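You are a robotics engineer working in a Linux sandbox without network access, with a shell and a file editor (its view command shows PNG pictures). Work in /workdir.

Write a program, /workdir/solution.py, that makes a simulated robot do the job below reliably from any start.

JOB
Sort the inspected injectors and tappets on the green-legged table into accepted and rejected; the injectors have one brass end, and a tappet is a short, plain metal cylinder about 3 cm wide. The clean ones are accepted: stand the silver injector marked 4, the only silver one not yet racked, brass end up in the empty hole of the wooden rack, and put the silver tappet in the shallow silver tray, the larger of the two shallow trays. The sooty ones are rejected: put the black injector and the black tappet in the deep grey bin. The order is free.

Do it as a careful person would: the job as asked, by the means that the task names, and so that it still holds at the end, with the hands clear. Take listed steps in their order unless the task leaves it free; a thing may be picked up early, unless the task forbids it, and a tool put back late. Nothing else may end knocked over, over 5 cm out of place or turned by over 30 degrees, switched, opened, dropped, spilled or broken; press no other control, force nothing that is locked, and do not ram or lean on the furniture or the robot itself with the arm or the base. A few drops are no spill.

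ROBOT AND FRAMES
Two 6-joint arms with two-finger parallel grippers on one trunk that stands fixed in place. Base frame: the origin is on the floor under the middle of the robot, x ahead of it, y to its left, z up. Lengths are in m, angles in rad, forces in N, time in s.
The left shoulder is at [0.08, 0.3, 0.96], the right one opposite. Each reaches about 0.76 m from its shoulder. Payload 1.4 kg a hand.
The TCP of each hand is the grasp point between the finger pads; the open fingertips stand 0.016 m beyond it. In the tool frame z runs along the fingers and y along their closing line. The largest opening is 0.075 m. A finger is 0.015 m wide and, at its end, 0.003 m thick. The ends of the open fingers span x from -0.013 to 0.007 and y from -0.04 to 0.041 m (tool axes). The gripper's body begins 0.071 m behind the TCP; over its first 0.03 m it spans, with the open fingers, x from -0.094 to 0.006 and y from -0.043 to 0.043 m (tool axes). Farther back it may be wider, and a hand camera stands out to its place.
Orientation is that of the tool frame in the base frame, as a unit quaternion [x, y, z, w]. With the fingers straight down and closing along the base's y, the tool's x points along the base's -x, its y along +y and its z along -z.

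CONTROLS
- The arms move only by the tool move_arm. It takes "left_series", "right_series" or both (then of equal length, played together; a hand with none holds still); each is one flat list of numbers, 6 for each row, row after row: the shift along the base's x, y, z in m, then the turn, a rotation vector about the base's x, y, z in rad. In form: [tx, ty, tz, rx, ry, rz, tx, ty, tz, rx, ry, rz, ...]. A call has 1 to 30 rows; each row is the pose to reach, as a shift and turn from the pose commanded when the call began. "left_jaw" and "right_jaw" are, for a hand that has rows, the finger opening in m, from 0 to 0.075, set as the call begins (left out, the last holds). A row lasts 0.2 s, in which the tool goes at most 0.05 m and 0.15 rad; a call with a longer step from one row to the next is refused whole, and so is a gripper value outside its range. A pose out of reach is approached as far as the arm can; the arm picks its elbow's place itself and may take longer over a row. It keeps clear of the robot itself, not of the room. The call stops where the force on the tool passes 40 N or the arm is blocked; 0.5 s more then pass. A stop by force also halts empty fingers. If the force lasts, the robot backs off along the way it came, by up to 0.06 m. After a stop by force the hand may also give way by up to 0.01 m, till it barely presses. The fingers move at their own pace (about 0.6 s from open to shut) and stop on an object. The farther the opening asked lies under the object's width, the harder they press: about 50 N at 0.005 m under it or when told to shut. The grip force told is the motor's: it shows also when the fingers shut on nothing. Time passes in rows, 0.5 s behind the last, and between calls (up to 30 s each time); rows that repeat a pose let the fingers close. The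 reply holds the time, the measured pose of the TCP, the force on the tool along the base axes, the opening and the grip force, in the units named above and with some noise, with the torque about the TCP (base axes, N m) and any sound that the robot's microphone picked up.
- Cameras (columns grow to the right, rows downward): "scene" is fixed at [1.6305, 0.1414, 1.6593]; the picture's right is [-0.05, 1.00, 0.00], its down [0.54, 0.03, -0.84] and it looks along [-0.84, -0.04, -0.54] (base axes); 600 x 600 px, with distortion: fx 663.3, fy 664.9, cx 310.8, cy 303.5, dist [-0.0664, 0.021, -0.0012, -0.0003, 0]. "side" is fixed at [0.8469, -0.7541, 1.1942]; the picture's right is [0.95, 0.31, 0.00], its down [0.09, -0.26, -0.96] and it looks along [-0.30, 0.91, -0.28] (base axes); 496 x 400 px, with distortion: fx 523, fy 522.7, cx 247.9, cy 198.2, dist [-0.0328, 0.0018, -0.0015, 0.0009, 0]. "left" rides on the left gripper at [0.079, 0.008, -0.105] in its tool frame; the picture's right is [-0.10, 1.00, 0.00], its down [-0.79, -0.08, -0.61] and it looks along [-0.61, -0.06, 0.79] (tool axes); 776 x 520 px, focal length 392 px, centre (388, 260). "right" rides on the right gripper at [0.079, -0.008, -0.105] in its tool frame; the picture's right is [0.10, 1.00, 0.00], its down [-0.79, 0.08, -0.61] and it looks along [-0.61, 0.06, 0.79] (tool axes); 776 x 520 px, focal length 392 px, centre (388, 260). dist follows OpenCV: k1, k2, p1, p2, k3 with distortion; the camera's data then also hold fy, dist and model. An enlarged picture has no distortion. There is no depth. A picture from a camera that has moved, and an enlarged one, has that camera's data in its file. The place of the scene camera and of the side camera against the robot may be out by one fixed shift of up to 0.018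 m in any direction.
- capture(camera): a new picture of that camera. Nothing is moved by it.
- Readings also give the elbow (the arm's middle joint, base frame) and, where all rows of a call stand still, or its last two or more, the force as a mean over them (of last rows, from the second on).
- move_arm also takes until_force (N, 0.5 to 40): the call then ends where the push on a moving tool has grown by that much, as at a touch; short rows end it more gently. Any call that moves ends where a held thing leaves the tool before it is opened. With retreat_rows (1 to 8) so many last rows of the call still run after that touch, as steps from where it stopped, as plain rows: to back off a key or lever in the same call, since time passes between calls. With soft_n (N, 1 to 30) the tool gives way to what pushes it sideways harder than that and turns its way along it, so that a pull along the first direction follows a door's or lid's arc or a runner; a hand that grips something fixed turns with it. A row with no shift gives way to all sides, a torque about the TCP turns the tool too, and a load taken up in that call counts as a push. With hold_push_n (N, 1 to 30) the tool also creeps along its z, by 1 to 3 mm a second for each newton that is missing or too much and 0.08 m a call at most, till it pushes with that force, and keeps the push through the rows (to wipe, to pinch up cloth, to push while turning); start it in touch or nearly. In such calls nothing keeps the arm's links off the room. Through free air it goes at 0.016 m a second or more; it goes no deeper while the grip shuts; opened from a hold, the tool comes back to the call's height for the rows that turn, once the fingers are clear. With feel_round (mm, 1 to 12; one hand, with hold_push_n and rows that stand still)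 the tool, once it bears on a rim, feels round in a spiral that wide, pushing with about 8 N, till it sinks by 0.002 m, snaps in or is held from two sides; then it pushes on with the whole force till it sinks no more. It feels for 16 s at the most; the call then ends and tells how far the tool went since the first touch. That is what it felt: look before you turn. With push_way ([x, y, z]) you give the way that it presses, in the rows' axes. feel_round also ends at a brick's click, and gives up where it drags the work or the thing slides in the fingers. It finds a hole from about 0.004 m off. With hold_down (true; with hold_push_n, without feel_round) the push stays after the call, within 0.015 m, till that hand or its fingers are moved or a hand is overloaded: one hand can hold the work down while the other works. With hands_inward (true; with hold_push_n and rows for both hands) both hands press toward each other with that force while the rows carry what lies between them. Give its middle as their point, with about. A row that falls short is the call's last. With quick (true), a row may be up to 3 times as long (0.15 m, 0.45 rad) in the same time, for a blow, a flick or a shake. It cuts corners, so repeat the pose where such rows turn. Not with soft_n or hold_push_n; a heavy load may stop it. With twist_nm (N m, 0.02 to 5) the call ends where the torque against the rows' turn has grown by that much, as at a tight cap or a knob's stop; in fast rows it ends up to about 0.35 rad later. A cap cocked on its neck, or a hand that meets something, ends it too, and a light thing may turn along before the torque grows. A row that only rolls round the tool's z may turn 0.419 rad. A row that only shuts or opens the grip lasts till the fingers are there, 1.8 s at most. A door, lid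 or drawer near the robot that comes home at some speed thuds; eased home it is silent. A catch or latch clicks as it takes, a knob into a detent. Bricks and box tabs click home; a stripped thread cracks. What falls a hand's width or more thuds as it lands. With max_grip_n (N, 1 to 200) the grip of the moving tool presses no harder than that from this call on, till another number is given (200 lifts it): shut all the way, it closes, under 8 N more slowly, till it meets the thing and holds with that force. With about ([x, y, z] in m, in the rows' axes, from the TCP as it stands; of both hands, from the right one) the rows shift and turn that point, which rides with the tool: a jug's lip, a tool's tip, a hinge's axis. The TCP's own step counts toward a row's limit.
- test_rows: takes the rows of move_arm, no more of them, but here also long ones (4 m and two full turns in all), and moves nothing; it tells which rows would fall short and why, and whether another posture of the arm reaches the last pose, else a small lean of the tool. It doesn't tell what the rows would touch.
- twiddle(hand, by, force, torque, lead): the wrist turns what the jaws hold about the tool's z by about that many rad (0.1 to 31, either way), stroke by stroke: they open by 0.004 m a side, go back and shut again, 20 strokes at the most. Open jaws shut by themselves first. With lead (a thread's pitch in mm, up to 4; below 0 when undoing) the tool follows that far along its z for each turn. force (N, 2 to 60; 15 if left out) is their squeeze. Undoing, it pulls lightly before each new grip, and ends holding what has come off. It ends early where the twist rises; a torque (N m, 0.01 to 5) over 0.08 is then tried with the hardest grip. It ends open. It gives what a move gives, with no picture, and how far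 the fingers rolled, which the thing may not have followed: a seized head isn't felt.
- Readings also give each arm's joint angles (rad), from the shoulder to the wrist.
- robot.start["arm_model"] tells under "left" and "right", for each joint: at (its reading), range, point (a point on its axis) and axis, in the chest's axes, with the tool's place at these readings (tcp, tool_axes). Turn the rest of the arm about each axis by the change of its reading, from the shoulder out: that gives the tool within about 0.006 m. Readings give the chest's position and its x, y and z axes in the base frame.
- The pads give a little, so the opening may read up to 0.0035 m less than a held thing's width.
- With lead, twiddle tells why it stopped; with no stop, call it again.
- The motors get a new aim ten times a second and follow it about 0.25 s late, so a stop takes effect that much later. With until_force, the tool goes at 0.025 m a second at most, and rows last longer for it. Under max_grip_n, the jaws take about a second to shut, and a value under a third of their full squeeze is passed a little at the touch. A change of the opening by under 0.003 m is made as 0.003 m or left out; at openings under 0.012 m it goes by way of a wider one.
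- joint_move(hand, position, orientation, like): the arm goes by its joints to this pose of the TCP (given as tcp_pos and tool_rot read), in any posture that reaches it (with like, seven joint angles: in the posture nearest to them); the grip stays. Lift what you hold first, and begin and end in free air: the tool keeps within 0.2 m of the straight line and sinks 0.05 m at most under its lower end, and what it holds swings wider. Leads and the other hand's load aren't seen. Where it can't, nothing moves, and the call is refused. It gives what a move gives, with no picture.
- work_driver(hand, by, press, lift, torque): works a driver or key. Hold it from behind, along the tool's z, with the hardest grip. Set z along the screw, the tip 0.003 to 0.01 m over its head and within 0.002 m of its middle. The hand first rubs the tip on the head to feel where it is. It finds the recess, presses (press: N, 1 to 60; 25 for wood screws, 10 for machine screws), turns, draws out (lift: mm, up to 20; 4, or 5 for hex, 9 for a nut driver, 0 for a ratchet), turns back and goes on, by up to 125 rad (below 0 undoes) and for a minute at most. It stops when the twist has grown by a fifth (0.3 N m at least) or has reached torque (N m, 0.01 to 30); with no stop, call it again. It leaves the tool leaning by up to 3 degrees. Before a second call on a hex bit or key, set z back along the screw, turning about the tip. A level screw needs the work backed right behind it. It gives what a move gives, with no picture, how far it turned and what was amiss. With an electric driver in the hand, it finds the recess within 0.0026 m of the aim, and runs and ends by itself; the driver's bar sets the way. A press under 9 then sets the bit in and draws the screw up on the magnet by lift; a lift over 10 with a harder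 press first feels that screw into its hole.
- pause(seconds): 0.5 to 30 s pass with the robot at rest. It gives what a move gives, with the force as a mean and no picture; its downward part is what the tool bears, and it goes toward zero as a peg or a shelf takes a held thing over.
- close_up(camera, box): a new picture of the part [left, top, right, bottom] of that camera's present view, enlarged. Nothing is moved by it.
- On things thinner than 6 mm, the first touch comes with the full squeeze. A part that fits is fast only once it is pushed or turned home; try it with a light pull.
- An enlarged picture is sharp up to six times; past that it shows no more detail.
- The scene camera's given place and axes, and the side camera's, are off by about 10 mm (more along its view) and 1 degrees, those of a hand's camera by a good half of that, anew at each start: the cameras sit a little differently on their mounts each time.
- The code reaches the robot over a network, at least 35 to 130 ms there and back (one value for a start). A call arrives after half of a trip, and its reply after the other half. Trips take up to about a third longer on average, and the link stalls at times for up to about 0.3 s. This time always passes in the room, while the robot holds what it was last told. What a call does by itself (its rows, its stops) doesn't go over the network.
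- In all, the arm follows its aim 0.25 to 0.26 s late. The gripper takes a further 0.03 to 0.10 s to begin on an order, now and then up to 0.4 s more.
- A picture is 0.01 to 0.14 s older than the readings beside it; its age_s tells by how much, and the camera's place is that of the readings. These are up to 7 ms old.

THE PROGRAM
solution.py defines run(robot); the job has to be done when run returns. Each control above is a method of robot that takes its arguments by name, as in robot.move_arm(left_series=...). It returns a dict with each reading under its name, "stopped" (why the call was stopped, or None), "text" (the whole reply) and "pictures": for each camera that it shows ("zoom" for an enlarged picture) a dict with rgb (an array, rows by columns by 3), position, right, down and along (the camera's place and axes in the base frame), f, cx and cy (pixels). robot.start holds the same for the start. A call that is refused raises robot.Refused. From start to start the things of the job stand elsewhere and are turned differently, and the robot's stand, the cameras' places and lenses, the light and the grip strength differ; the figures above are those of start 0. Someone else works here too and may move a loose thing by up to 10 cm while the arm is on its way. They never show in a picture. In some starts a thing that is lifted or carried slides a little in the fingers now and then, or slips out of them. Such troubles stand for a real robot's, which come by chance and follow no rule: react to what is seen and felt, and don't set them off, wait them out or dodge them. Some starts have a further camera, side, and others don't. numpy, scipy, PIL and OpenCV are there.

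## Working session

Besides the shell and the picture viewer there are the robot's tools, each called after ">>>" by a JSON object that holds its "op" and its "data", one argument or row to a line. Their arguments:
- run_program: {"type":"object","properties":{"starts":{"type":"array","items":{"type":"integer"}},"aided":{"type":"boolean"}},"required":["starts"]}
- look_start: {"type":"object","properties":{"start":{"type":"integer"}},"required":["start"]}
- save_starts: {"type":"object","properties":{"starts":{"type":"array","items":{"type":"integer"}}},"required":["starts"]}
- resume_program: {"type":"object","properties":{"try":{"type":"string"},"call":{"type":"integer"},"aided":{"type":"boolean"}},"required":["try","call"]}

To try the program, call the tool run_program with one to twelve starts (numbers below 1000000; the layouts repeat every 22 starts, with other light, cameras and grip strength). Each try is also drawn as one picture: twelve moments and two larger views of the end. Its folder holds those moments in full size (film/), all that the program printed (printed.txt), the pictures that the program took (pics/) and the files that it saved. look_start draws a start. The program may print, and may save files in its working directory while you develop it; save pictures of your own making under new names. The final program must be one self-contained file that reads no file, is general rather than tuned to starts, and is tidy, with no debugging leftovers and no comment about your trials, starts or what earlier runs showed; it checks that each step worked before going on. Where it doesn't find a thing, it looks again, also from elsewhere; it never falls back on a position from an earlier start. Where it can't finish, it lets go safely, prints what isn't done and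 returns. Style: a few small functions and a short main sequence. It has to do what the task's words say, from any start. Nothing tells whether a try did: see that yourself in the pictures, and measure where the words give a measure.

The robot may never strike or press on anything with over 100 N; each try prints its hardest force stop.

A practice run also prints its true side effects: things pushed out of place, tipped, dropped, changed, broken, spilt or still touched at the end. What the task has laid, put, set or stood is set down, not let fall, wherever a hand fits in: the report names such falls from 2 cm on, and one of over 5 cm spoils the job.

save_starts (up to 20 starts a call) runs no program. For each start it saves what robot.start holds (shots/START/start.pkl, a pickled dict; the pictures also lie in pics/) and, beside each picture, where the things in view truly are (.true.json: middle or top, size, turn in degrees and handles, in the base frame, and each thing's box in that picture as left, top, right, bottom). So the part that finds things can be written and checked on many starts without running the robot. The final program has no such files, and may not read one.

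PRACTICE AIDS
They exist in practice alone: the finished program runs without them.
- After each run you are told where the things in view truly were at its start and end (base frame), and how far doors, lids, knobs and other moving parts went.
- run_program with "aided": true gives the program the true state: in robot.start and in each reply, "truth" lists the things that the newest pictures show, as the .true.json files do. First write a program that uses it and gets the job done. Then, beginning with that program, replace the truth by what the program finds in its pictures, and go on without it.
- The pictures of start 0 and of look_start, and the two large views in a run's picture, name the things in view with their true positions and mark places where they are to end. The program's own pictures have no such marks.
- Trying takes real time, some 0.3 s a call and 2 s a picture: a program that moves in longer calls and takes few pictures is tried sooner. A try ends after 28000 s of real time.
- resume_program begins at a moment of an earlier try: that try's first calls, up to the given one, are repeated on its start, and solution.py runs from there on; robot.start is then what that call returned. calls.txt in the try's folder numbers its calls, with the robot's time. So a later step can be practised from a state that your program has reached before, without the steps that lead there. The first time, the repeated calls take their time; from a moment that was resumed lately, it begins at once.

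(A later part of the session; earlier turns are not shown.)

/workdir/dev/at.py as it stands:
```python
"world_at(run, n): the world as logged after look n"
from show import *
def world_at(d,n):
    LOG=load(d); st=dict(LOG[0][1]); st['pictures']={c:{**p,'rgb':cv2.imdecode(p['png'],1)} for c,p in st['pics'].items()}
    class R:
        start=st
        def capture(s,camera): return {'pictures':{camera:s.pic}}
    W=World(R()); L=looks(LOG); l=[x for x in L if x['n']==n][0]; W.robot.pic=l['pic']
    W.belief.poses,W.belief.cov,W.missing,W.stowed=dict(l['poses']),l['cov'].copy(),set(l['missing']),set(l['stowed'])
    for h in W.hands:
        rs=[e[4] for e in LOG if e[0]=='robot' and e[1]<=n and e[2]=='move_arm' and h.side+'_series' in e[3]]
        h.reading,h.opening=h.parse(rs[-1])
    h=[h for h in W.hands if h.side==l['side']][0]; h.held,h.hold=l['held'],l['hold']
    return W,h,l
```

```bash
cd /workdir && cat src/f_plan.py src/g_job.py
```

```text
# ---------------------------------------------------------------- planning

LOOSE = 0.04  # the opening that lets a part go
DETOUR = 10  # the cost of laying a part down for another grip
TOO_DEAR = 70
TABLE_EDGE = 0.21  # how far the table reaches from the middle of the rack toward the robot


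def wide(name, part):
    """The opening that passes over a part; a standing injector, which topples easily, gets the most room."""
    return 0.054 if "tappet" in name else 0.062 if part[2, 2] > 0.7 else 0.048


def lowest(frames, dots):
    return apply(frames, dots)[..., 2].min(-1)


def crowding(world, opening, ignore=None, margins=((0.004, 12), (0.009, 2), (0.016, 0.7))):
    """A function that rates tool poses by how near the hand and its load come to anything."""
    hand = hand_dots(opening)
    high = hand[:, 2] < -0.025
    reliefs = [world.relief(margin, [n for n in world.things() if n != ignore]) for margin, _ in margins]

    def rate(frames, load=hand[:0]):
        points = apply(frames, np.r_[hand, load])
        sag = TABLE_Z - points[:, :len(hand), 2][:, high].min(1)
        return sum(weight * np.sqrt(np.maximum(np.maximum(relief(points).max(1), sag + margin), 0) / 0.004)
                   for relief, (margin, weight) in zip(reliefs, margins))
    return rate


def strain(hand, frames):
    room = hand.reach(frames)
    return 4 * np.maximum(0.7 - room, 0) ** 2 + 60 * np.maximum(-room, 0)


def optimise(rate, low, high, count=1500):
    """The cost and pose of the cheapest of many random trials, narrowed down round by round."""
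    random, low, high = np.random.default_rng(0), np.array(low), np.array(high)
    trials = random.uniform(low, high, (count, len(low)))
    for scale in (0.1, 0.06, 0.035, 0.02, 0.01, 0):
        frames, cost = rate(*trials.T)
        best = trials[np.argsort(cost)[:15]]
        trials = np.r_[best, random.choice(best, 300) + scale * (high - low) * random.normal(size=(300, len(low)))]
        trials = trials.clip(low, high)
    return cost.min(), frames[cost.argmin()]


def askew(name, parts, target):
    """The cost of letting a part go in these orientations: how far it would tip."""
    tilt = np.arctan2(np.hypot(parts[:, 0, 2], parts[:, 1, 2]), parts[:, 2, 2])
    if target == "rack":
        return (tilt / 0.035) ** 2
    if "injector" in name:
        return ((tilt - 1.5) / 0.3) ** 2
    return (np.min([tilt, np.pi - tilt, abs(tilt - np.pi / 2) + 0.25], 0) / 0.2) ** 2


def plan_place(world, hand, name, hold=None):
    """The cost and tool pose of the best way to put a part away; without a hold, for the best hold."""
    container, crowded = world[TARGETS[name]], crowding(world, LOOSE, name)
    solids, size = SHAPES[name], SHAPES[TARGETS[name]][0].corners.max(0)
    outward = np.degrees(np.arctan2(*hand.outward(container)[1::-1]))

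    def in_rack(heading, pitch, roll):
        turns = tool_turn(outward + heading, pitch, roll)
        parts = turns @ (spun(1, pitch - 180) if hold is None else hold)
        middle = apply(parts, np.array([[0, 0, -0.03]]))[:, 0]
        frames = pose((container @ SEAT)[:3, 3] - 0.03 * UP - middle) @ turns
        cost = askew(name, parts, "rack") + crowded(frames) + strain(hand, raised(frames, 0.045))
        return frames, cost + 6 * (turns[:, :3, 1] @ container[:3, 1]) ** 2

    def on_floor(x, y, extra, heading, pitch, roll):
        turns = tool_turn(outward + heading, pitch, roll)
        parts = np.broadcast_to(pose(-0.005 * UP), turns.shape) if hold is None else turns @ hold
        height = extra + np.maximum(-lowest(parts, corners(solids)) if hold is not None else 0.018,
                                    0.001 - lowest(turns, corners(fingers(LOOSE))))
        frames = pose(apply(container, np.c_[x, y, x * 0 + 1] * size) + height[:, None] * UP) @ turns
        cost = ((height + parts[:, 2, 3] - 0.013) / 0.009) ** 2 + 0.5 * (x ** 2 + y ** 2) + strain(hand, frames)
        if hold is None:
            return frames, cost + crowded(frames, edge_dots([rod(20, -5, 5, "dark", sides=8)])) + (roll / 20) ** 2
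        return frames, cost + askew(name, parts, TARGETS[name]) + crowded(frames, apply(hold, edge_dots(solids)[::2]))

    if TARGETS[name] == "rack":
        return optimise(in_rack, (-45, 45, -4), (45, 80, 4))
    return optimise(on_floor, (-0.75, -0.75, 0, -45, 20, -60), (0.75, 0.75, 0.025, 45, 70, 60))


def plan_pick(world, hand, name):
    """The cost and tool pose of the best grip across the part's axis, counting how it can then be put away.
    An injector is taken by its hexagon or, where there is no room for that, by its body."""
    part, opening = world[name], wide(name, world[name])
    crowded, ground = crowding(world, opening, name), lowest(part, corners(SHAPES[name]))
    place_cost, place = plan_place(world, hand, name)

    def grips(spin, slant, along):
        on_body = (along > 0.7) * ("injector" in name)
        frames = part @ pose(-0.027 * np.outer(on_body, UP)) @ spun(2, spin) @ spun(1, slant)
        closing = frames[:, :3, 1]
        away = unit(UP - closing * closing[:, 2:])
        lift = np.maximum(ground + 0.002 - lowest(frames, corners(fingers(opening))), 0) / np.maximum(away[:, 2], 0.1)
        frames = pose(away * lift[:, None]) @ frames
        cost = (np.maximum(lift - 0.006, 0) / 0.003) ** 2 + (closing[:, 2] / 0.2) ** 2 + strain(hand, frames)
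        cost += np.minimum(askew(name, place @ np.linalg.inv(frames) @ part, TARGETS[name]), DETOUR)
        cost += np.cross(hand.outward(frames), frames[:, :3, 2])[:, 2] ** 2 + 1.5 * DETOUR * on_body
        return frames, cost + np.max([crowded(backed(frames, d)) for d in (0, 0.025, 0.05)], 0)

    if place_cost > TOO_DEAR:
        return place_cost, None
    cost, frame = optimise(grips, (0, 0, 0), (360, 360, 1), 2500)
    return cost + place_cost, frame


def plan_lift(world, hand):
    """Two tool poses that raise the held part and take it in from the table's edge, as far as there is room."""
    ways = np.arange(0, max(world["rack"][0, 3] - TABLE_EDGE / 2 - hand.frame[0, 3], 0.001), 0.005)
    frames = pose(np.outer(ways, (1, 0, 0)) + 0.02 * UP) @ hand.frame
    barred = crowding(world, hand.opening, margins=((0.012, 1),))(frames, hand.load()) + (hand.reach(frames) < 0.3)
    return frames[0], raised(frames[(np.cumsum(barred[1:]) == 0).sum()], 0.01)


def plan_aside(world, hand):
    """A tool pose that lays the held part crosswise on a free spot near the shoulder, where many grips reach it."""
    crowded, load, beset = crowding(world, LOOSE), hand.load(), world.relief(0.04, world.things())

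    def spots(x, y, yaw, tilt, spin):
        parts = spun(2, yaw) @ spun(1, tilt) @ spun(2, spin)
        turns = parts @ np.linalg.inv(hand.hold)
        fall = np.maximum(lowest(turns, load) + 0.001 - lowest(turns, corners(fingers(LOOSE))), 0)
        frames = pose(np.c_[x, y, TABLE_Z + fall - lowest(turns, load)]) @ turns
        cost = 4 * askew(hand.held, parts, "table") + (fall / 0.005) ** 2 + strain(hand, frames) + crowded(frames, load)
        cost += 5 * (beset(apply(frames, load)).max(1) > 0) + 60 * np.hypot(x - hand.base[0], y - hand.base[1])
        return frames, cost + (dot(parts[:, :3, 2], hand.outward(frames))[:, 0] / 0.3) ** 2

    x, y = world["rack"][0, 3] - TABLE_EDGE + 0.045, hand.base[1]
    return optimise(spots, (x, y - 0.15, 0, 0, 0), (x + 0.08, y + 0.15, 360, 180, 360), 6000)[1]


def plan_look(world, hand, name):
    """A tool pose other than the present one, with room around it, that gives a free view of the thing."""
    crowded = crowding(world, hand.opening, margins=((0.025, 20),))
    middle = apply(world[name], corners(SHAPES[name])).mean(0) + 0.008 * UP
    outward = np.degrees(np.arctan2(*hand.outward(world[name])[1::-1]))
    relief = world.relief(0.008, [n for n in world.things() if n != name])

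    def lookouts(heading, pitch, roll, across, distance):
        turns = tool_turn(outward + heading, pitch, roll)
        cameras, rays = turns @ hand.mount, unit(np.c_[across, 0 * across - 0.33, 0 * across + 1])
        sight = (cameras[:, :3, :3] @ rays[..., None])[..., 0]
        frames = pose(middle - distance[:, None] * sight - cameras[:, :3, 3]) @ turns
        hidden = relief(middle - np.arange(0.015, 0.2, 0.005)[:, None, None] * sight).max(0)
        cost = 300 * np.maximum(hidden, 0) + 2 * sight[:, 2] + (roll / 90) ** 2 + across ** 2 + 5 * distance
        change = np.linalg.norm(((frames - hand.frame) @ hand.mount)[:, :3, 3], axis=1)
        cost += np.maximum(1 - change / 0.06, 0)
        return frames, cost + strain(hand, frames) + crowded(frames, hand.load())

    return optimise(lookouts, (-40, 10, -100, -0.65, 0.2), (40, 70, 100, 0.65, 0.35))[1]


# ---------------------------------------------------------------- steps

LOOKOUTS = [  # x, y to the hand's own side, z, heading toward that side, pitch
    (0.46, 0.16, 1.11, -8, 35), (0.40, 0.21, 1.09, 0, 23), (0.46, 0.36, 1.09, 5, 32), (0.38, 0.11, 1.06, -10, 15)]
ABOVE_ALL = 1.03  # a height of the TCP that passes over everything on the table
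APPROACH = [  # stages toward a grip: the distance left, and the allowance across and in height
    (0.055, 0.005, 0.005), (0.022, 0.003, 0.004), (0, 0.002, 0.003), (0, 0.002, 0.003)]


def lookout(hand, k=0):
    x, y, z, heading, pitch = LOOKOUTS[k]
    return pose((x, hand.sign * y, z)) @ tool_turn(hand.sign * heading, pitch)


def travel(world, hand, goal, least_height=TABLE_Z):
    """Go to the goal, or as near above it as there is ample room, passing over whatever is in the way."""
    crowded, load = crowding(world, hand.opening, margins=((0.022, 1),)), hand.load()

    def free(frames):
        return crowded(frames, load).max() == 0 and lowest(frames, np.r_[load, [0.016 * UP]]).min() > TABLE_Z + 0.02

    def lifted(frame, height=0):
        frames = hand.leaned(raised(frame, max(height - frame[2, 3], 0) + np.arange(0, 0.2, 0.01)))
        return next((f for f in frames if free(f[None])), frames[-1])

    for height in np.arange(least_height, 1.13, 0.015):
        ends = lifted(hand.frame, height), lifted(goal, height)
        if free(hand.path(*ends)):
            break
    for frame in (*ends, lifted(goal)):
        hand.settle(frame, 0.01, 0.008, 3)


def survey(world, names):
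    """Look over the table from one place after another until the named things are all found."""
    for k in (*range(len(LOOKOUTS)), 0):
        for hand in world.hands * 2:
            if world.missing.isdisjoint(names):
                return
            travel(world, hand, lookout(hand, k), ABOVE_ALL)
            world.look(hand)
        world.tumbled |= world.missing & set(TARGETS)


def confirm(world, hand, name, earlier, doubted=False):
    """Look whether the named thing is still there, and whether things are where they were when the plan was made."""
    world.look(hand, name if doubted else None)
    moved = [n for n in world.things() if n not in world.stowed and apart(world[n], earlier.get(n, pose())) > 0.02]
    if name in world.missing or moved:
        raise Setback(f"the {(moved or [name])[0]} is not where it was")


def choose(world, names):
    """The hand, the part to do next and the grip: the first part that is easy, else the easiest."""
    plans = [(TOO_DEAR, None, None, None)]
    for name in names:
        if world.missing.isdisjoint([name, TARGETS[name]]) and plans[0][0] > 8:
            plans += [(*plan_pick(world, hand, name), hand, name) for hand in world.hands]
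            plans.sort(key=lambda plan: plan[0])
    _, grip, hand, name = plans[0]
    return hand, name, grip


def pick(world, hand, name, grip):
    """Close in on the part, looking at each stage, then grip and lift it."""
    earlier, opening = world.belief.poses, wide(name, world[name])
    hand.grip(opening)
    travel(world, hand, raised(backed(grip, 0.1), 0.02))
    for distance, across, height in APPROACH:
        confirm(world, hand, name, earlier, doubted=distance > 0.05)
        hand.settle(backed(carried(grip, earlier[name], world[name]), distance), across, height)
    hand.grip(0)
    if not 0.017 < hand.opening < 0.034:
        world.tumbled.add(name)
        hand.grip(opening)
        raise Setback(f"the fingers did not close on the {name}")
    hold = np.linalg.inv(hand.frame) @ world[name]
    hand.held = name
    hand.hold = pose(hold[:3, 3] * [1, 0, 1], swing(hold[:3, 2], unit(hold[:3, 2] * [1, 0, 1])) @ hold[:3, :3])
    for frame in plan_lift(world, hand):
        hand.settle(frame, 0.01, 0.008, 2)
    world.look(hand)


def release(world, hand):
    """Let the part go, draw back and see where it has come to rest."""
    part = hand.frame @ hand.hold
    name = world.lose(hand)
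    sunk = raised(part, TABLE_Z + 0.003 - lowest(part, corners(SHAPES[name])))
    world.belief.put(name, sunk, spread((10, 10, 3), (6, 6, 12)))
    hand.grip(LOOSE)
    hand.settle(raised(hand.frame, 0.05), 0.01, 0.012, 2)
    for _ in range(3):
        if name in world.missing:
            travel(world, hand, plan_look(world, hand, name))
            world.look(hand)


def lay_aside(world, hand):
    spot = plan_aside(world, hand)
    travel(world, hand, raised(spot, 0.05))
    for height in (0.02, 0):
        world.look(hand)
        hand.settle(raised(spot, height), 0.004, 0.003)
    release(world, hand)


def lower_into_hole(hand, sighted):
    """First the nozzle goes in, which has ample play; then the body, which has little. If that sits on the rim,
    it is raised and tried a little farther or nearer, since the camera judges distance least well."""
    hand.settle(sighted(0.058), 0.003, 0.004)
    hand.settle(sighted(0.033), 0.0015, 0.004)
    for distance in (0, 0.0025, -0.0025, 0):
        shift = pose(distance * hand.outward(hand.frame))
        hand.settle(shift @ sighted(0.028), 0.001, 0.004)
        seat = shift @ sighted(0)
        hand.settle(raised(seat, 0.025), 0.001, 0.004)
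        hand.settle(raised(seat, 0.008), 0.003, 0.006, 3)
        if hand.frame[2, 3] - seat[2, 3] < 0.015:
            return hand.settle(raised(hand.frame, seat[2, 3] - hand.frame[2, 3]), 0.004, 0.003, 4)
    raise Setback("the injector does not go into the hole")


def put(world, hand):
    """Bring the held part to its container, looking at each stage, and set it down.
    One that is held in a way that does not suit is laid aside, to be gripped anew."""
    name, target = hand.held, TARGETS[hand.held]
    survey(world, [target])
    earlier, hold = world.belief.poses, hand.hold
    cost, planned = plan_place(world, hand, name, hold)
    if target in world.missing or cost > min(plan_place(world, hand, name)[0] + 2 * DETOUR, TOO_DEAR):
        return lay_aside(world, hand)

    def sighted(height):
        confirm(world, hand, target, earlier)
        if apart(hand.hold, hold) > 0.006:
            raise Setback(f"the {name} has slid in the fingers")
        goal = world[target] @ np.linalg.inv(earlier[target]) @ planned
        return raised(carried(goal, goal @ hand.hold, goal @ hold), height)

    travel(world, hand, raised(planned, 0.08))
    if target == "rack":
        lower_into_hole(hand, sighted)
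    else:
        hand.settle(sighted(0.04), 0.003, 0.006)
        hand.settle(sighted(0), 0.003, 0.003)
    release(world, hand)


def sort_one(world):
    """Put away the part in hand, or else the next one. Tells whether there is no more that can be done."""
    hand = next((hand for hand in world.hands if hand.held), None)
    if hand is None:
        todo = [name for name in TARGETS if name not in world.stowed]
        survey(world, todo + [TARGETS[name] for name in todo])
        hand, name, grip = choose(world, [name for name in todo if name not in world.stowed])
        if hand is None:
            return True
        for other in world.hands:
            if other is not hand:
                travel(world, other, lookout(other), ABOVE_ALL)
        pick(world, hand, name, grip)
    put(world, hand)
    return False


def stand_back(world):
    """Empty the hands and take them clear of everything."""
    for hand in world.hands:
        if hand.held:
            lay_aside(world, hand)
        travel(world, hand, lookout(hand), ABOVE_ALL)
    return True


def persist(world, step, times):
    """Repeat a step, in spite of setbacks, until it tells that it is through."""
    for _ in range(times):
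        try:
            for hand in world.hands:
                if not hand.held and hand.opening < 0.02:
                    hand.grip(LOOSE)
            if step(world):
                return
        except Setback as setback:
            print(setback)


def report(world):
    for name, target in TARGETS.items():
        if name in world.stowed:
            print(f"the {name} is in the {target}")
        elif name in world.things() and world.in_place(name):
            print(f"NOT SURE: the {name} was set down in the {target} but cannot be seen there")
        else:
            lost = [n for n in (name, target) if n in world.missing]
            print(f"NOT DONE: the {name} is not in the {target}" + "".join(f"; the {n} was not found" for n in lost))


def run(robot):
    world = World(robot)
    persist(world, sort_one, 24)
    persist(world, stand_back, 4)
    report(world)
```

```bash
cd /workdir; ls -la runs/025_start232 runs/025_start233 | head -40; cat runs/025_start232/printed.txt | head -60; cat dev/show.py; cat dev/tail.py; cat dev/d3.py
```

```text
runs/025_start232:
total 16876
drwxr-xr-x   4 agent agent     4096 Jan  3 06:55 .
drwxr-xr-x 119 agent agent     4096 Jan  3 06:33 ..
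-rw-r--r--   1 agent agent     4310 Jan  1  1970 calls.txt
drwxr-xr-x   2 agent agent     4096 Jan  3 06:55 film
-rw-r--r--   1 agent agent  1062809 Jan  1  1970 film.png
-rw-r--r--   1 agent agent 16119522 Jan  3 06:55 log.pkl
drwxr-xr-x   2 agent agent     4096 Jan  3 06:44 pics
-rw-r--r--   1 agent agent     1083 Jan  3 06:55 printed.txt
-rw-r--r--   1 agent agent    61470 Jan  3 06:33 solution.py

runs/025_start233:
total 74712
drwxr-xr-x   4 agent agent     4096 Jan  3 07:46 .
drwxr-xr-x 119 agent agent     4096 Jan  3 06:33 ..
-rw-r--r--   1 agent agent     4833 Jan  1  1970 calls.txt
drwxr-xr-x   2 agent agent     4096 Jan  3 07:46 film
-rw-r--r--   1 agent agent  1130791 Jan  1  1970 film.png
-rw-r--r--   1 agent agent 75263987 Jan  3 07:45 log.pkl
drwxr-xr-x   2 agent agent    12288 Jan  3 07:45 pics
-rw-r--r--   1 agent agent      223 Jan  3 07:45 printed.txt
-rw-r--r--   1 agent agent    61470 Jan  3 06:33 solution.py
TEST: dropped, all forgotten
the right arm does not get to its place
the right arm does not get to its place
the right arm does not get to its place
the right arm does not get to its place
the right arm does not get to its place
the right arm does not get to its place
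the right arm does not get to its place
the right arm does not get to its place
the right arm does not get to its place
the right arm does not get to its place
the right arm does not get to its place
the right arm does not get to its place
the right arm does not get to its place
the right arm does not get to its place
the right arm does not get to its place
the right arm does not get to its place
the right arm does not get to its place
the right arm does not get to its place
the right arm does not get to its place
the right arm does not get to its place
the right arm does not get to its place
the right arm does not get to its place
the silver injector is in the rack
NOT DONE: the black injector is not in the bin
NOT DONE: the black tappet is not in the bin
NOT DONE: the silver tappet is not in the tray
from lib import *
def load(d): return pickle.load(open((glob.glob(f'/workdir/runs/{d}/log.pkl')+glob.glob(f'/workdir/runs/{d}*/log.pkl'))[0] if '/' not in d else d,'rb'))
AB={'rack':'ra','bin':'bi','tray':'tr','silver injector':'SI','black injector':'BI','silver tappet':'ST','black tappet':'BT','fingers':'f'}
def f3(v,k=1000): return '('+' '.join('%.1f'%x for x in np.array(v)*k)+')'
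def i3(v,k=1000): return '('+' '.join('%.0f'%x for x in np.array(v)*k)+')'
def ypr(F):
    z=F[:3,2]; h=np.degrees(np.arctan2(z[1],z[0])); p=np.degrees(np.arccos(-z[2])); R=np.linalg.inv(tool_turn(h,p))@F
    return '%d,%d,%d'%(h,p,np.degrees(np.arctan2(R[1,0],R[0,0])))
def looks(LOG):
    out=[];fits=[]
    for e in LOG:
        if e[0]=='robot' and e[2]=='capture': cap=e; fits=[]
        if e[0]=='fit': fits.append(e)
        if e[0]=='look':
            p=dict(cap[4]['pictures'][e[1]]); p['rgb']=cv2.imdecode(p['png'],1); out.append(dict(n=cap[1],side=e[1],pic=p,fits=fits,truth=cap[4].get('truth'),**e[2]))
    return out
def view_of(l):
    v=View(l['side'],l['pic'],l['mount'],[(fingers(l['opening']),pose())]); v.stand(l['poses'][l['side']]); return v
def overlay(l,scale=1):
    v=view_of(l); tool=l['poses'][l['side']]
    B=[(SHAPES[n],l['poses'][n]) for n in SHAPES if n in l['poses'] and n!=l['held']]
    if l['held']: B.append((SHAPES[l['held']],tool@l['hold']))
    im=draw(v,l['pic']['rgb'],B,scale); near,v.near=v.near,[]; draw(v,None,near,scale,(0,255,0),im)
    cv2.putText(im,str(l['n']),(5,20),0,.7,(0,255,255),2); return im
def line(n,e,fits):
    l=e[2]; tool=l['poses'][e[1]]; main=[f for f in fits if len(f[2])>1][:1]
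    s=' '.join('%s%d/%d'%(AB[k],v[0]*100,v[1]) for f in main for k,v in f[2].items() if v[1]>5)
    d=step_between(main[0][3],tool) if main else np.zeros(6)
    h=' hold%s a%.1f m%s/%d'%(f3(l['hold'][:3,3]),np.degrees(np.arctan2(l['hold'][0,2],l['hold'][2,2])),','.join('%d'%(f[2][l['held']][0]*100) for f in fits[:3]),fits[0][2][l['held']][1]) if l['held'] else ''
    print(n,e[1][0],i3(tool[:3,3]),'d%s %.1f'%(i3(d[:3]),np.degrees(np.linalg.norm(d[3:]))),s+h,'MISS '+','.join(AB[k] for k in l['missing']) if l['missing'] else '')
if __name__=='__main__':
  LOG=load(sys.argv[1]); mode=sys.argv[2] if len(sys.argv)>2 else 's'
  if mode=='p':
    L={l['n']:l for l in looks(LOG)}; ns=[int(x) for x in sys.argv[5:]]
    cv2.imwrite('/workdir/out/m.png',mont([overlay(L[n]) for n in ns],int(sys.argv[3]),int(sys.argv[4]))); sys.exit()
  lo,hi=(int(sys.argv[3]),int(sys.argv[4])) if len(sys.argv)>3 else (0,9999)
  n=0;fits=[];gos=[]
  for e in LOG:
    if e[0]=='robot':
        n=e[1]; r=e[4]
        if e[2]=='capture': fits=[]; cap=r
        if e[2]=='joint_move' and lo<=n<=hi: print(n,'JOINT_MOVE',r[e[3]['hand']+'_joint angles'],r['stopped'],r['time'])
        if e[2]=='move_arm':
            side='left' if 'left_series' in e[3] else 'right'; last=r
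            if lo<=n<=hi and (side+'_jaw' in e[3] or r['stopped']): print(n,'  jaw',e[3].get(side+'_jaw'),'->',r[side+'_gripper_width'],r[side+'_finger_force'],r['stopped'] or '')
            for k in r:
                if lo<=n<=hi and ('reach' in k or 'sound' in k or 'hear' in k): print(n,'  !!',k[:90],str(r[k])[:80])
    if e[0]=='fit': fits.append(e)
    if not lo<=n<=hi: continue
    if e[0]=='call' and e[1] in('pick','put','lay_aside'): print(n,'==',e[1],[x for x in e[2] if x])
    if e[0]=='print': print(n,'PRINT',e[1])
    if e[0]=='plan' and mode!='q' and e[4][1] is not None and e[4][0]<30: print(n,'  ',e[1],e[2][0],AB[e[3]],'%.1f'%e[4][0],i3(e[4][1][:3,3]),ypr(e[4][1]))
    if e[0]=='go' and mode=='v': print(n,'   go',i3(e[2][:3,3]),ypr(e[2]),'err',f3(step_between(e[2],e[3])[:3]),'F',i3(last[e[1]+'_force'],1),'w%.1f'%(last[e[1]+'_gripper_width']*1000))
    if e[0]=='look' and mode!='q': line(n,e,fits)


# ======== DEV LOGGING ========
import pickle, time, traceback
LOG = []
def _wrap(owner, name, after=None):
    f = owner[name] if isinstance(owner, dict) else getattr(owner, name)
    def g(*a, **k):
        t = time.process_time()
        if after is None: LOG.append(('call', name, [x if isinstance(x, str) else getattr(x, 'side', None) for x in a]))
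        r = f(*a, **k)
        if after: after(r, time.process_time() - t, *a, **k)
        return r
    if isinstance(owner, dict): owner[name] = g
    else: setattr(owner, name, g)
class Proxy:
    def __init__(s, robot):
        s.robot, s.start, s.Refused, s.n, s.pics = robot, robot.start, robot.Refused, 0, 0
        LOG.append(('start', {**{k: v for k, v in robot.start.items() if k != 'pictures'}, 'pics': {c: {**{a: b for a, b in p.items() if a != 'rgb'}, 'png': cv2.imencode('.png', p['rgb'])[1]} for c, p in robot.start.get('pictures', {}).items() if c in ('left', 'right')}}))
    def __getattr__(s, name):
        def call(**k):
            r = getattr(s.robot, name)(**k); s.n += 1
            d = {a: b for a, b in r.items() if a != 'pictures'}
            d['pictures'] = {c: {**{a: b for a, b in p.items() if a != 'rgb'}, 'png': cv2.imencode('.png', p['rgb'])[1]} for c, p in r.get('pictures', {}).items()}
            LOG.append(('robot', s.n, name, k, d))
            return r
        return call
def _looked(r, t, w, hand, *a, **k):
    LOG.append(('look', hand.side, dict(poses=w.belief.poses, cov=w.belief.cov, missing=set(w.missing), stowed=set(w.stowed), v=2, held=hand.held, hold=hand.hold, mount=hand.mount, opening=hand.opening, reading=hand.reading, t=t)))
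def _fitted(r, t, b, view, names, *a, **k):
    LOG.append(('fit', view.side, r[1], b.poses[view.side]))
_wrap(World, 'look', _looked); _wrap(Belief, 'fit', _fitted)
for _n in ('plan_pick', 'plan_place'):
    _wrap(globals(), _n, lambda r, t, w, h, name, *a, _n=_n: LOG.append(('plan', _n, h.side, name, r, t)))
_wrap(Hand, 'go', lambda r, t, h, goal, *a: LOG.append(('go', h.side, goal, h.frame)))
for _n in ('pick', 'put', 'survey', 'travel', 'lay_aside'): _wrap(globals(), _n)
_print = print
def print(*a): LOG.append(('print', ' '.join(map(str, a)))); _print(*a)
_run = run
#HOOK
def run(robot):
    try: _run(Proxy(robot))
    except Exception: print(traceback.format_exc()[-900:])
    finally: pickle.dump(LOG, open('log.pkl', 'wb'))
from at import *
W,h,l=world_at('016_start151',200); H={x.side:x for x in W.hands}
def stretch(h,F):
    _,_,p=h.posture(F); return np.linalg.norm(p[...,3,:]-p[...,1,:],axis=-1)
def scan(d,verbose=None):
    L=load(d); last={s:H[s].parse(L[0][1])[0] for s in H}; out=[]
    for e in L:
        if e[0]=='robot' and e[2]=='move_arm':
            s='left' if 'left_series' in e[3] else 'right'; F,_,el=H[s].parse(e[4]); rows=np.reshape(e[3][s+'_series'],(-1,6))
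            R=nudged(last[s],rows); oor=[str(e[4][k])[:70] for k in e[4] if 'reach' in k]
            out.append((e[1],el,stretch(H[s],F),stretch(H[s],R).max(),bool(oor)))
            if verbose and verbose[0]<=e[1]<=verbose[1]: print(e[1],s,'elbow',el,'stretch rows',i3(stretch(H[s],R)),'end %.4f'%stretch(H[s],F),oor,i3(F[:3,3]),ypr(F))
            last[s]=F
    return np.array(out)
scan('011_start13',(157,163))
A=[]
for d in sorted(glob.glob('/workdir/runs/01[345]_start*')):
    o=scan(d+'/log.pkl'); A.append(o)
    if o[:,4].any() or o[:,3].max()>.512: print(d[-12:],'oor',int(o[:,4].sum()),'max row stretch %.4f'%o[:,3].max(),'min elbow',o[:,1].min(), o[o[:,4]>0][:,0])
A=np.concatenate(A+[scan(d+'/log.pkl') for d in sorted(glob.glob('/workdir/runs/016_start*'))])
for lo,hi in((.25,.33),(.33,.45),(.45,.55),(.55,.65),(.65,.8)):
    m=(A[:,1]>=lo)&(A[:,1]<hi); d=A[m,2]-.516*np.cos((A[m,1]-.235)/2); print(lo,hi,m.sum(),'model-true mm: %.1f +- %.1f'%(d.mean()*1000,d.std()*1000),'stretch %.4f'%A[m,2].mean())
```

```bash
cd /workdir && cat src/a_shapes.py src/b_vision.py src/c_search.py
```

```text
"""Sort the injectors and tappets: the clean ones into the rack and the tray, the sooty ones into the bin.

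Simple solid models of the things are fitted to the edges in the hand cameras' pictures. That tells where the things
are and also where the hands truly are. Grips and places are planned on these models, approached in stages with a
look at each, and checked afterward. After a setback the program looks again and plans anew. It begins at run().
"""
import copy
import itertools

import cv2
import numpy as np
from scipy.spatial.transform import Rotation

TARGETS = {"silver injector": "rack", "black injector": "bin", "black tappet": "bin", "silver tappet": "tray"}
CONTAINERS = ("rack", "bin", "tray")
TABLE_Z = 0.85
UP = np.array([0.0, 0.0, 1.0])


# ---------------------------------------------------------------- geometry

def turn(vectors):
    vectors = np.asarray(vectors, float)
    return Rotation.from_rotvec(vectors.reshape(-1, 3)).as_matrix().reshape(vectors.shape[:-1] + (3, 3))


def unit(v):
    return v / (np.linalg.norm(v, axis=-1, keepdims=True) + 1e-12)


def grid(*axes):
    return np.stack(np.meshgrid(*axes, indexing="ij"), -1).reshape(-1, len(axes))


def pose(position=(0, 0, 0), rotation=np.eye(3)):
    """A 4 x 4 pose, or a stack of them."""
    position, rotation = np.asarray(position, float), np.asarray(rotation)
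    out = np.zeros(np.broadcast_shapes(position.shape[:-1], rotation.shape[:-2]) + (4, 4))
    out[..., :3, :3], out[..., :3, 3], out[..., 3, 3] = rotation, position, 1
    return out


def spun(axis, degrees):
    """Poses that are only turned, about axis 0, 1 or 2."""
    return pose(rotation=turn(np.radians(degrees)[..., None] * np.eye(3)[axis]))


def apply(frame, points):
    return points @ np.swapaxes(frame[..., :3, :3], -1, -2) + frame[..., None, :3, 3]


def nudged(frame, step):
    """The frame shifted by step[:3] and turned about its own origin by step[3:]."""
    return pose(frame[..., :3, 3] + step[..., :3], turn(step[..., 3:]) @ frame[..., :3, :3])


def step_between(a, b):
    twist = Rotation.from_matrix(b[..., :3, :3] @ a[:3, :3].T).as_rotvec()
    return np.concatenate([b[..., :3, 3] - a[:3, 3], twist], -1)


def dot(a, b):
    return (a * b).sum(-1, keepdims=True)


def raised(frame, height):
    return pose(np.multiply.outer(height, UP)) @ frame


def backed(frame, distance):
    return frame @ pose(np.multiply.outer(distance, -UP))


def swing(a, b):
    """The shortest turn that takes direction a to direction b."""
    axis = np.cross(a, b)
    return turn(unit(axis) * np.arctan2(np.linalg.norm(axis), a @ b))


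def carried(frame, old, new):
    """The frame taken along by a round part whose middle and axis go from one pose to another."""
    return pose(new[:3, 3], swing(old[:3, 2], new[:3, 2])) @ pose(-old[:3, 3]) @ frame


def apart(a, b):
    """How far the middles of two poses lie apart, with the angle between their axes counted at 5 cm."""
    return np.linalg.norm(a[:3, 3] - b[:3, 3]) + 0.05 * np.linalg.norm(a[:3, 2] - b[:3, 2])


def spread(millimetres, degrees):
    """How far a pose may be off, along and about the three axes."""
    return np.r_[np.ones(3) * millimetres / 1000, np.radians(np.ones(3) * degrees)]


# ---------------------------------------------------------------- shapes (drawn in mm)

class Solid:
    """A convex body between two rings of corners, with its faces and edges."""

    def __init__(self, ring0, ring1, colour, drawn=True):
        a, b = np.array(ring0) / 1000, np.array(ring1) / 1000
        a2, b2, n = np.roll(a, -1, 0), np.roll(b, -1, 0), len(a)
        self.corners, self.colour, self.drawn = np.r_[a, b], colour, drawn
        self.centre = self.corners.mean(0)
        self.middles = np.r_[(a + a2 + b + b2) / 4, [a.mean(0), b.mean(0)]]
        areas = np.r_[np.cross(b2 - a, b - a2), [np.cross(a, a2).sum(0), np.cross(b, b2).sum(0)]] / 2
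        self.areas = areas * np.sign(dot(self.middles - self.centre, areas))
        self.normals = unit(self.areas)
        self.offsets = (self.normals * self.middles).sum(1)
        k = np.arange(n)
        self.edges = np.stack([np.r_[a, b, a], np.r_[a2, b2, b]], 1)
        self.faces = np.stack([np.r_[k, k, k], np.r_[[n] * n, [n + 1] * n, (k - 1) % n]], 1)
        self.sharp = self.normals[self.faces].prod(1).sum(1) < 0.7

    def seen_edges(self, eye):
        front = (self.normals @ eye > self.offsets)[self.faces].sum(1)
        return self.edges[self.drawn & ((front == 1) | (front == 2) & self.sharp)]

    def hides(self, eye, points):
        a = self.normals @ eye - self.offsets + 4e-4
        b = points @ self.normals.T - self.offsets + 4e-4
        t = a / (a - b + 1e-12)
        enter = np.where(a > 0, np.where(b < 0, t, 2), 0).max(1)
        return enter < np.where((a <= 0) & (b > 0), t, 1).min(1)


def ring(radius, z, x=0, sides=20):
    a = np.arange(sides) * 2 * np.pi / sides
    return np.c_[x + radius * np.sin(a), radius * np.cos(a), np.full(sides, z)]


def rod(radius, z0, z1, colour, x=0, sides=20):
    return Solid(ring(radius, z0, x, sides), ring(radius, z1, x, sides), colour)


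def oblong(xs, ys, z):
    return [(xs[i], ys[j], z) for i, j in ((0, 0), (1, 0), (1, 1), (0, 1))]


def box(xs, ys, zs, colour="dark"):
    return Solid(oblong(xs, ys, zs[0]), oblong(xs, ys, zs[1]), colour)


def open_box(x, y, height, wall, floor):
    sides = [((s * x, s * (x - wall)), (-y, y)) for s in (-1, 1)]
    sides += [((-x, x), (s * y, s * (y - wall))) for s in (-1, 1)]
    return [box((-x, x), (-y, y), (0, floor), "grey")] + [box(*side, (0, height), "grey") for side in sides]


def turned(profile, colour, sides=20):
    """A body of revolution from (radius, height) pairs."""
    rings = [ring(radius, z, 0, sides) for radius, z in profile]
    return [Solid(a, b, colour) for a, b in zip(rings, rings[1:])]


def injector(colour, x=0, z=0):
    """Nozzle, body, hexagon and brass end, about the middle of the hexagon."""
    return [rod(4.2, z - 69, z - 44, "dark", x), rod(10.5, z - 44, z - 9, colour, x),
            rod(15.6, z - 9, z + 9, colour, x, sides=6), rod(6.7, z + 9, z + 36, "warm", x)]


def chamfered_injector(colour):
    nozzle, _, _, brass = injector(colour)
    return [nozzle, *turned([(9.5, -44), (10.5, -43), (10.5, -10), (9.5, -9)], colour),
            *turned([(14.1, -9), (15.6, -7.5), (15.6, 7.5), (14.1, 9)], colour, sides=6), brass]


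def tappet(colour, grooves=()):
    """A cylinder with chamfered ends, about its middle."""
    return turned([(14.2, -12.5), *[(15.4, z) for z in (-11.3, *grooves, 11.3)], (14.2, 12.5)], colour)


def rack():
    """A plate with four tubes; the one at x = 72 is empty."""
    solids = [box((-100, 100), (-29, 29), (0, 6), "warm"), rod(12.5, 49, 50.5, "warm", 72)]
    solids += [rod(21.5, 6, 50, "warm", x) for x in (-72, -24, 24, 72)]
    return solids + [s for x in (-72, -24, 24) for s in injector("steel", x, 75)]


def fingers(opening):
    """The fingers in the tool frame; only the edges of their outline are drawn."""
    solids, half = [], opening * 500
    for s in (-1, 1):
        tip, middle, root = (oblong(xs, (s * half, s * (half + thick)), z) for xs, thick, z in
                             (((-5.6, 6.3), 2.6, 16), ((-26.9, 6.9), 7, -11.4), ((-41.4, 7.6), 20.3, -45)))
        solids += [Solid(tip, middle, "dark", np.isin(range(12), (0, 1, 2, 3, 8, 10, 11))),
                   Solid(middle, root, "dark", np.isin(range(12), (8, 10, 11)))]
    return solids


def corners(solids):
    return np.concatenate([s.corners for s in solids])


def edge_dots(solids, gap=0.009):
    edges = np.concatenate([s.edges for s in solids])
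    dots = np.concatenate([np.linspace(a, b, int(np.linalg.norm(b - a) / gap) + 2) for a, b in edges])
    return dots[np.unique((dots / 0.004).round(), axis=0, return_index=True)[1]]


def hand_dots(opening):
    """Dots on the gripper's outside, in the tool frame."""
    out = opening * 500 + 22
    roots = Solid(oblong((-42, 8), (-out, out), -45), oblong((-92, 12), (-out, out), -60), "dark")
    palm, motor = box((-94, 8), (-45, 45), (-100, -71)), rod(32, -190, -100, "dark", -44, 8)
    camera, stalk = box((71, 95), (-19, 19), (-124, -100)), box((8, 71), (-8, 8), (-116, -106))
    return edge_dots(fingers(opening) + [roots, palm, motor, camera, stalk])


SHAPES = {
    "rack": rack(),
    "bin": open_box(80, 100, 70, 3, 6),
    "tray": open_box(110, 75, 22, 2, 2),
    "silver injector": chamfered_injector("steel"),
    "black injector": injector("dark"),
    "silver tappet": tappet("steel", (-1.9, 0.8)),
    "black tappet": tappet("dark"),
}


# ---------------------------------------------------------------- pictures

def soft(x):
    return 0.5 + 0.5 * np.tanh(x)


class View:
    """A hand camera's picture. The camera's mount and the (solids, pose) bodies in riders are in the tool frame."""

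    def __init__(self, side, picture, mount=np.eye(4), riders=()):
        self.side, self.mount, self.riders = side, mount, riders
        self.stand(np.eye(4))
        self.f, self.middle = picture["f"], np.array([picture["cx"], picture["cy"]]) - 0.5
        above_palm = picture["rgb"][:375].astype(np.float32)
        r, g, b = np.moveaxis(np.log(cv2.GaussianBlur(above_palm, (0, 0), 0.8) + 20), 2, 0)
        self.tones = np.dstack([(r + g + b) / 3, 2 * (r - b), 2 * (r - g)])
        self.size = np.array(r.shape[::-1])
        dx, dy = (cv2.Sobel(self.tones, -1, *k, scale=1 / 8) for k in ((1, 0), (0, 1)))
        xx, xy, yy = (dx * dx).sum(2), (dx * dy).sum(2), (dy * dy).sum(2)
        self.grain = 0.012 + 1.5 * np.sqrt(np.median((xx + yy)[:200]))
        clear, angle = (xx + yy) / (xx + yy + self.grain ** 2), np.arctan2(2 * xy, xx - yy)
        self.edges = np.float32([clear * np.maximum(np.cos(angle - k * np.pi / 4), 0) ** 2 for k in range(8)])

    def stand(self, tool):
        self.frame, self.near = tool @ self.mount, [(solids, tool @ frame) for solids, frame in self.riders]

    def project(self, points):
        local = (points - self.frame[:3, 3]) @ self.frame[:3, :3]
        return local[..., :2] / np.maximum(local[..., 2:], 0.01) * self.f + self.middle

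    def cells(self, points):
        """The rows and columns that show the points."""
        pixels = np.clip(self.project(points).round(), 0, self.size - 1).astype(int)
        return pixels[..., 1], pixels[..., 0]

    def shows(self, points, bodies):
        """Which points lie in the picture with none of the (solids, pose) bodies before them."""
        pixels = self.project(points)
        seen = ((pixels > 3) & (pixels < self.size - 4)).all(-1)
        for solids, frame in bodies + self.near:
            back = np.linalg.inv(frame)
            eye, local = (back @ self.frame)[:3, 3], apply(back, points)
            for solid in solids:
                seen[seen] = ~solid.hides(eye, local[seen])
        return seen

    def outline(self, bodies, others=(), spacing=4.0):
        """Points along the bodies' visible edges, their normals in the picture, and whose they are."""
        eyes = [(np.linalg.inv(frame) @ self.frame)[:3, 3] for _, frame in bodies]
        edges = [apply(frame, np.concatenate([s.seen_edges(eye) for s in solids]))
                 for (solids, frame), eye in zip(bodies, eyes)]
        owner = np.repeat(np.arange(len(edges)), [len(e) for e in edges])
        edges = np.concatenate(edges)
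        along = np.diff(np.clip(self.project(edges), -500, 1300), axis=1)[:, 0]
        total = np.r_[0, np.cumsum(np.linalg.norm(along, axis=1) + 1e-6)]
        where = np.interp(np.arange(spacing / 2, total[-1], spacing), total, np.arange(len(total)))
        k = where.astype(int)
        ways = edges[k, 1] - edges[k, 0]
        points = edges[k, 0] + (where - k)[:, None] * ways
        normals = unit(self.project(points + 1e-3 * ways) - self.project(points))[:, ::-1] * [1, -1]
        seen = self.shows(points, [*bodies, *others])
        return points[seen], normals[seen], owner[k][seen]

    def nearest_edges(self, pixels, normals, reach):
        """For each pixel: how far along its normal the nearest clear edge lies, and how clear it is."""
        steps = np.arange(-reach - 1, reach + 1.01, 0.5)
        lines = pixels[:, None] + steps[:, None] * normals[:, None]
        side = 1.2 * normals[:, None, ::-1] * [1, -1]
        tones = sum(cv2.remap(self.tones, np.float32(lines + k * side), None, cv2.INTER_LINEAR,
                              borderMode=cv2.BORDER_REPLICATE) for k in (-1, 0, 1)) / 3
        slope = np.linalg.norm(tones[:, 2:] - tones[:, :-2], axis=2)
        left, mid, right, steps = slope[:, :-2], slope[:, 1:-1], slope[:, 2:], steps[2:-2]
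        clear = np.where((mid > left) & (mid >= right), mid / (mid + 2 * self.grain), 0)
        pick = np.arange(len(pixels)), (clear * np.exp(-(steps / reach) ** 2)).argmax(1)
        fine = 0.25 * (right - left)[pick] / np.maximum((2 * mid - left - right)[pick], 1e-6)
        return steps[pick[1]] + np.clip(fine, -0.25, 0.25), clear[pick]


def directions(normals):
    return np.round(np.arctan2(normals[:, 1], normals[:, 0]) * 8 / np.pi).astype(int) % 8


def blurred(maps, width):
    return np.array([cv2.GaussianBlur(m, (0, 0), width) for m in maps])


def best_guess(view, points, normals, flow, wide):
    """Of many trials within the uncertainty, the step that lays the points best on the edges."""
    pick = np.linspace(0, len(points) - 1, 250).astype(int)
    pixels, way, flow = view.project(points[pick]), directions(normals[pick]), flow[pick]
    _, sizes, axes = np.linalg.svd(flow.reshape(500, -1) / 16, full_matrices=False)
    flow, widths = flow @ axes[:6].T, np.minimum(1.3, wide / (sizes[:6] + 1e-6))
    random, best = np.random.default_rng(0), np.zeros((1, 6))
    for scale in (1, 0.35, 0.12):
        span = scale * (widths * sizes[:6]).max()
        blur, count = np.clip(0.6 * span, 1, 4.5), int(np.clip(400 * span, 1500, 16000))
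        steps = np.r_[best, random.choice(best, count) + scale * widths * random.normal(size=(count, 6))]
        columns, rows = np.clip(pixels + np.moveaxis(flow @ steps.T, 2, 0) + 0.5, 0, view.size - 1).astype(int).T
        score = blurred(view.edges, blur)[way[:, None], rows, columns].mean(0)
        best = steps[np.argsort(0.002 * (steps ** 2).sum(1) - score)[:12]]
    return best[0] @ axes[:6]


class Belief:
    """The poses of hands and things, with their joint uncertainty."""

    def __init__(self, shapes):
        self.shapes, self.poses, self.cov = shapes, {}, np.zeros((0, 0))

    def bodies(self, names):
        return [(self.shapes[name], self.poses[name]) for name in names]

    def put(self, name, frame, slack, follows=()):
        """Set a pose. Its error is the slack plus what it takes over from others, by (name, matrix) pairs."""
        if name not in self.poses:
            self.cov = np.pad(self.cov, (0, 6))
        self.poses = {**self.poses, name: frame}
        part, carry = 6 * list(self.poses).index(name) + np.arange(6), np.eye(len(self.cov))
        carry[part] = np.hstack([dict(follows).get(other, np.zeros((6, 6))) for other in self.poses])
        self.cov = carry @ self.cov @ carry.T
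        self.cov[part, part] += slack ** 2 + 1e-12

    def drop(self, name):
        kept = np.repeat([other != name for other in self.poses], 6)
        self.poses, self.cov = {n: p for n, p in self.poses.items() if n != name}, self.cov[np.ix_(kept, kept)]

    def variants(self, view):
        """This belief and, while the camera's tilt is unsure, others with the tilts that it may well have."""
        tilt = np.concatenate([np.r_[0, 0, 0, view.frame[:3, 0]] * (name == view.side) for name in self.poses])
        variance, options = tilt @ self.cov @ tilt, []
        for angle in np.radians([0, -3.2, 3.2, -6.4, 6.4]):
            if angle ** 2 < 5 * variance:
                options.append(copy.copy(self))
                steps = (self.cov @ tilt * angle / variance).reshape(-1, 6)
                options[-1].poses = dict(zip(self.poses, nudged(np.array(list(self.poses.values())), steps)))
        return options

    def flow(self, view, points, owners):
        """How each point's pixel moves with a step of each pose."""
        pixels = view.project(points)
        pull = np.stack([view.project(points + 1e-5 * e) - pixels for e in np.eye(3)], 2) / 1e-5
        return np.dstack([np.dstack([pull, np.cross((points - frame[:3, 3])[:, None], pull)])
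                          * (-1 if name == view.side else (owners == name)[:, None, None])
                          for name, frame in self.poses.items()])

    def fit(self, view, names, others=(), wide=45):
        """A new belief whose named things lie on the picture's edges, and for each of these
        the share of its visible outline that meets an edge and that outline's length."""
        if not names:
            return self, {}
        new, root = copy.copy(self), np.linalg.cholesky(self.cov)
        start, gone = np.array(list(self.poses.values())), np.zeros(len(root))
        for reach in (None, 6, 4, 3, 2, 2):
            view.stand(new.poses[view.side])
            points, normals, owner = view.outline(new.bodies(names), others)
            if len(points) < 10:
                return self, {name: (0, 0) for name in names}
            flow = new.flow(view, points, np.array(names)[owner]) @ root
            if reach is None:
                gone = best_guess(view, points, normals, flow, wide)
            else:
                slope = (flow * normals[..., None]).sum(1)
                miss, clear = view.nearest_edges(view.project(points), normals, reach)
                miss = miss + slope @ gone
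                for width in reach / np.arange(1, 5):
                    weighted = slope.T * (clear / (1 + ((miss - slope @ gone) / width) ** 2)) ** 2 / (2 + reach)
                    firmness = weighted @ slope + np.eye(len(gone))
                    gone = np.linalg.solve(firmness, weighted @ miss)
            new.poses = dict(zip(self.poses, nudged(start, (root @ gone).reshape(-1, 6))))
        new.cov = root @ np.linalg.solve(firmness, root.T)
        met = view.edges[(directions(normals), *view.cells(points))] * (abs(miss - slope @ gone) < 1.5)
        view.stand(new.poses[view.side])
        return new, {name: (met[owner == k].sum() / max(1, (owner == k).sum()), (owner == k).sum())
                     for k, name in enumerate(names)}


# ---------------------------------------------------------------- finding a thing in a picture

YAWS = spun(2, np.arange(0, 360, 7.5))
HEXAGON_SPINS = spun(2, [0, 20, 40])
STANDING_INJECTOR = raised(HEXAGON_SPINS, 0.069)
LYING_INJECTOR = raised(YAWS @ spun(1, 85.2), 0.0141)
TAPPET_RESTS = [raised(YAWS[:1], 0.0125), raised(YAWS[:24:2] @ spun(1, 90), 0.0154)]
RESTS = {  # how a thing is to be expected, and how else it can come to rest
    "rack": [YAWS], "bin": [YAWS[:24]], "tray": [YAWS[:24]],
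    "silver injector": [STANDING_INJECTOR, LYING_INJECTOR], "black injector": [LYING_INJECTOR, STANDING_INJECTOR],
    "black tappet": TAPPET_RESTS, "silver tappet": TAPPET_RESTS,
}
BANDS = {  # (radius, heights) of a part's dark band and of its bare metal, and the contrast from which it is clean
    "injector": ((4.2, (-66, -62, -58)), (10.5, (-40, -35, -30, -25)), 0.26),
    "tappet": ((15.4, (-1.5, -0.75, 0, 0.75, 1.5)), (15.4, (-6.75, -5.25, 5.25, 6.75)), 0.115),
}
WORK_AREA = grid(np.arange(0.48, 0.8, 0.07), np.arange(-0.56, 0.57, 0.07), [TABLE_Z])


def table_tone(view, known, near=(0, 0, 0), count=None):
    """The tone of the bare table in the picture: of all of it, or of so many spots nearest to a point."""
    spots = grid(np.arange(0.54, 0.8, 0.01), np.arange(-0.5, 0.5, 0.01), [TABLE_Z])
    spots = spots[view.shows(spots, known)]
    spots = spots[np.argsort(np.linalg.norm(spots - near, axis=1))[:count]]
    return np.median(view.tones[view.cells(spots)] if len(spots) > 20 else view.tones[0], 0)


def likeness(view, known):
    """Maps of how much each pixel is like each colour."""
    light, warmth, _ = np.moveaxis(view.tones - table_tone(view, known), 2, 0)
    warm, cool = soft((warmth - 0.3) / 0.15), soft((-warmth - 0.12) / 0.12)
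    dark = soft((-light - 0.4) / 0.2) * (1 - warm)
    dull = np.maximum(cool, soft((-light - 0.25) / 0.2) * (1 - warm))
    for solids, frame in view.near:
        for solid, colour in itertools.product(solids, (warm, dark, dull)):
            cv2.fillConvexPoly(colour, cv2.convexHull(view.project(apply(frame, solid.corners)).astype(np.int32)), 0.3)
    return {"warm": warm, "dark": dark, "grey": dull, "steel": dull}


def unexplained(view, known):
    """The view without the edges that known bodies account for."""
    points, normals, _ = view.outline(known + view.near, spacing=1)
    taken, rest = np.zeros(view.edges.shape, np.uint8), copy.copy(view)
    for offset in (-1, 0, 1):
        taken[((directions(normals) + offset) % 8, *view.cells(points))] = 1
    rest.edges = view.edges * [1 - cv2.dilate(t, np.ones((5, 5))) for t in taken]
    return rest


def colour_scores(view, colours, solids, frames):
    probes = [(s.colour, (s.centre + corner) / 2) for s in solids for corner in s.corners[::len(s.corners) // 8]]
    probes = probes[::len(probes) // 24 + 1]
    rows, columns = view.cells(apply(frames, np.array([point for _, point in probes])))
    return np.mean([colours[colour][rows[..., k], columns[..., k]] for k, (colour, _) in enumerate(probes)], 0)


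def finish(view, known, name, frame):
    """Whether a part is "silver" or "black"; None where the picture does not tell.
    In any light, clean metal is much lighter than the part's own dark nozzle or groove, and sooty metal is not."""
    dark, metal, limit = BANDS[name.split()[1]]
    rings = np.array([ring(radius, z) for radius, heights in (dark, metal) for z in heights]) / 1000
    points, normals = apply(frame, rings), unit(rings * [1, 1, 0]) @ frame[:3, :3].T
    facing = dot(normals, unit(view.frame[:3, 3] - points))[..., 0] > 0.5
    plain = (facing & view.shows(points, [*known, (SHAPES[name], frame)])).all(0)
    if plain.sum() < 3:
        return None
    light = view.tones[view.cells(points[:, plain])][..., 0].mean(1)
    contrast = np.median(light[len(dark[1]):]) - light[:len(dark[1])].min()
    return "silver" if contrast > 1.18 * limit else "black" if contrast < 0.82 * limit else None


def proposals(view, solids, rests, spots, colours):
    """The poses round the spots at which the shape's colours and edges best meet the picture."""
    large = np.ptp(solids[0].corners) > 0.1
    steps = np.arange(-0.035, 0.035, 0.005 if large else 0.0025)
    shifts, edges, found = grid(steps, steps, [0]), blurred(view.edges, 3 if large else 1.6), []
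    pixels, distance = view.project(spots), np.linalg.norm(spots - view.frame[:3, 3], axis=1)
    plain = distance < min(0.9 if large else 0.62, (view.frame[2, 3] - TABLE_Z) / 0.28)
    for spot, rest in itertools.product(spots[plain & ((pixels > -150) & (pixels < view.size + 150)).all(1)], rests):
        frame = pose(spot) @ rest
        colour = colour_scores(view, colours, solids, pose(frame[:3, 3] + shifts, frame[:3, :3]))
        likely = colour > 0.55
        points, normals, _ = view.outline([(solids, frame)], spacing=9 if large else 4) if likely.any() else ([], 0, 0)
        if len(points) > 8:
            score = colour[likely] * edges[(directions(normals), *view.cells(points + shifts[likely, None]))].mean(1)
            found.append((score.max(), pose(shifts[likely][score.argmax()]) @ frame))
    return [frame for _, frame in sorted(found, key=lambda f: -f[0])[:6]]


def try_out(belief, view, name, frame, known, colours):
    """A new belief with the thing fitted near that pose, and how well its edges and colours bear it out."""
    belief, solids = copy.copy(belief), SHAPES[name]
    belief.put(name, frame, spread((100, 100, 0.3), (0.2, 0.2, 15)))
    belief, scores = belief.fit(view, [name], known, 6 if name in CONTAINERS else 2)
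    frame = belief.poses[name]
    shown = view.shows(apply(frame, edge_dots(solids)), known).mean()
    return belief, scores[name][0] * np.sqrt(shown) * soft((colour_scores(view, colours, solids, frame) - 0.35) / 0.1)
```

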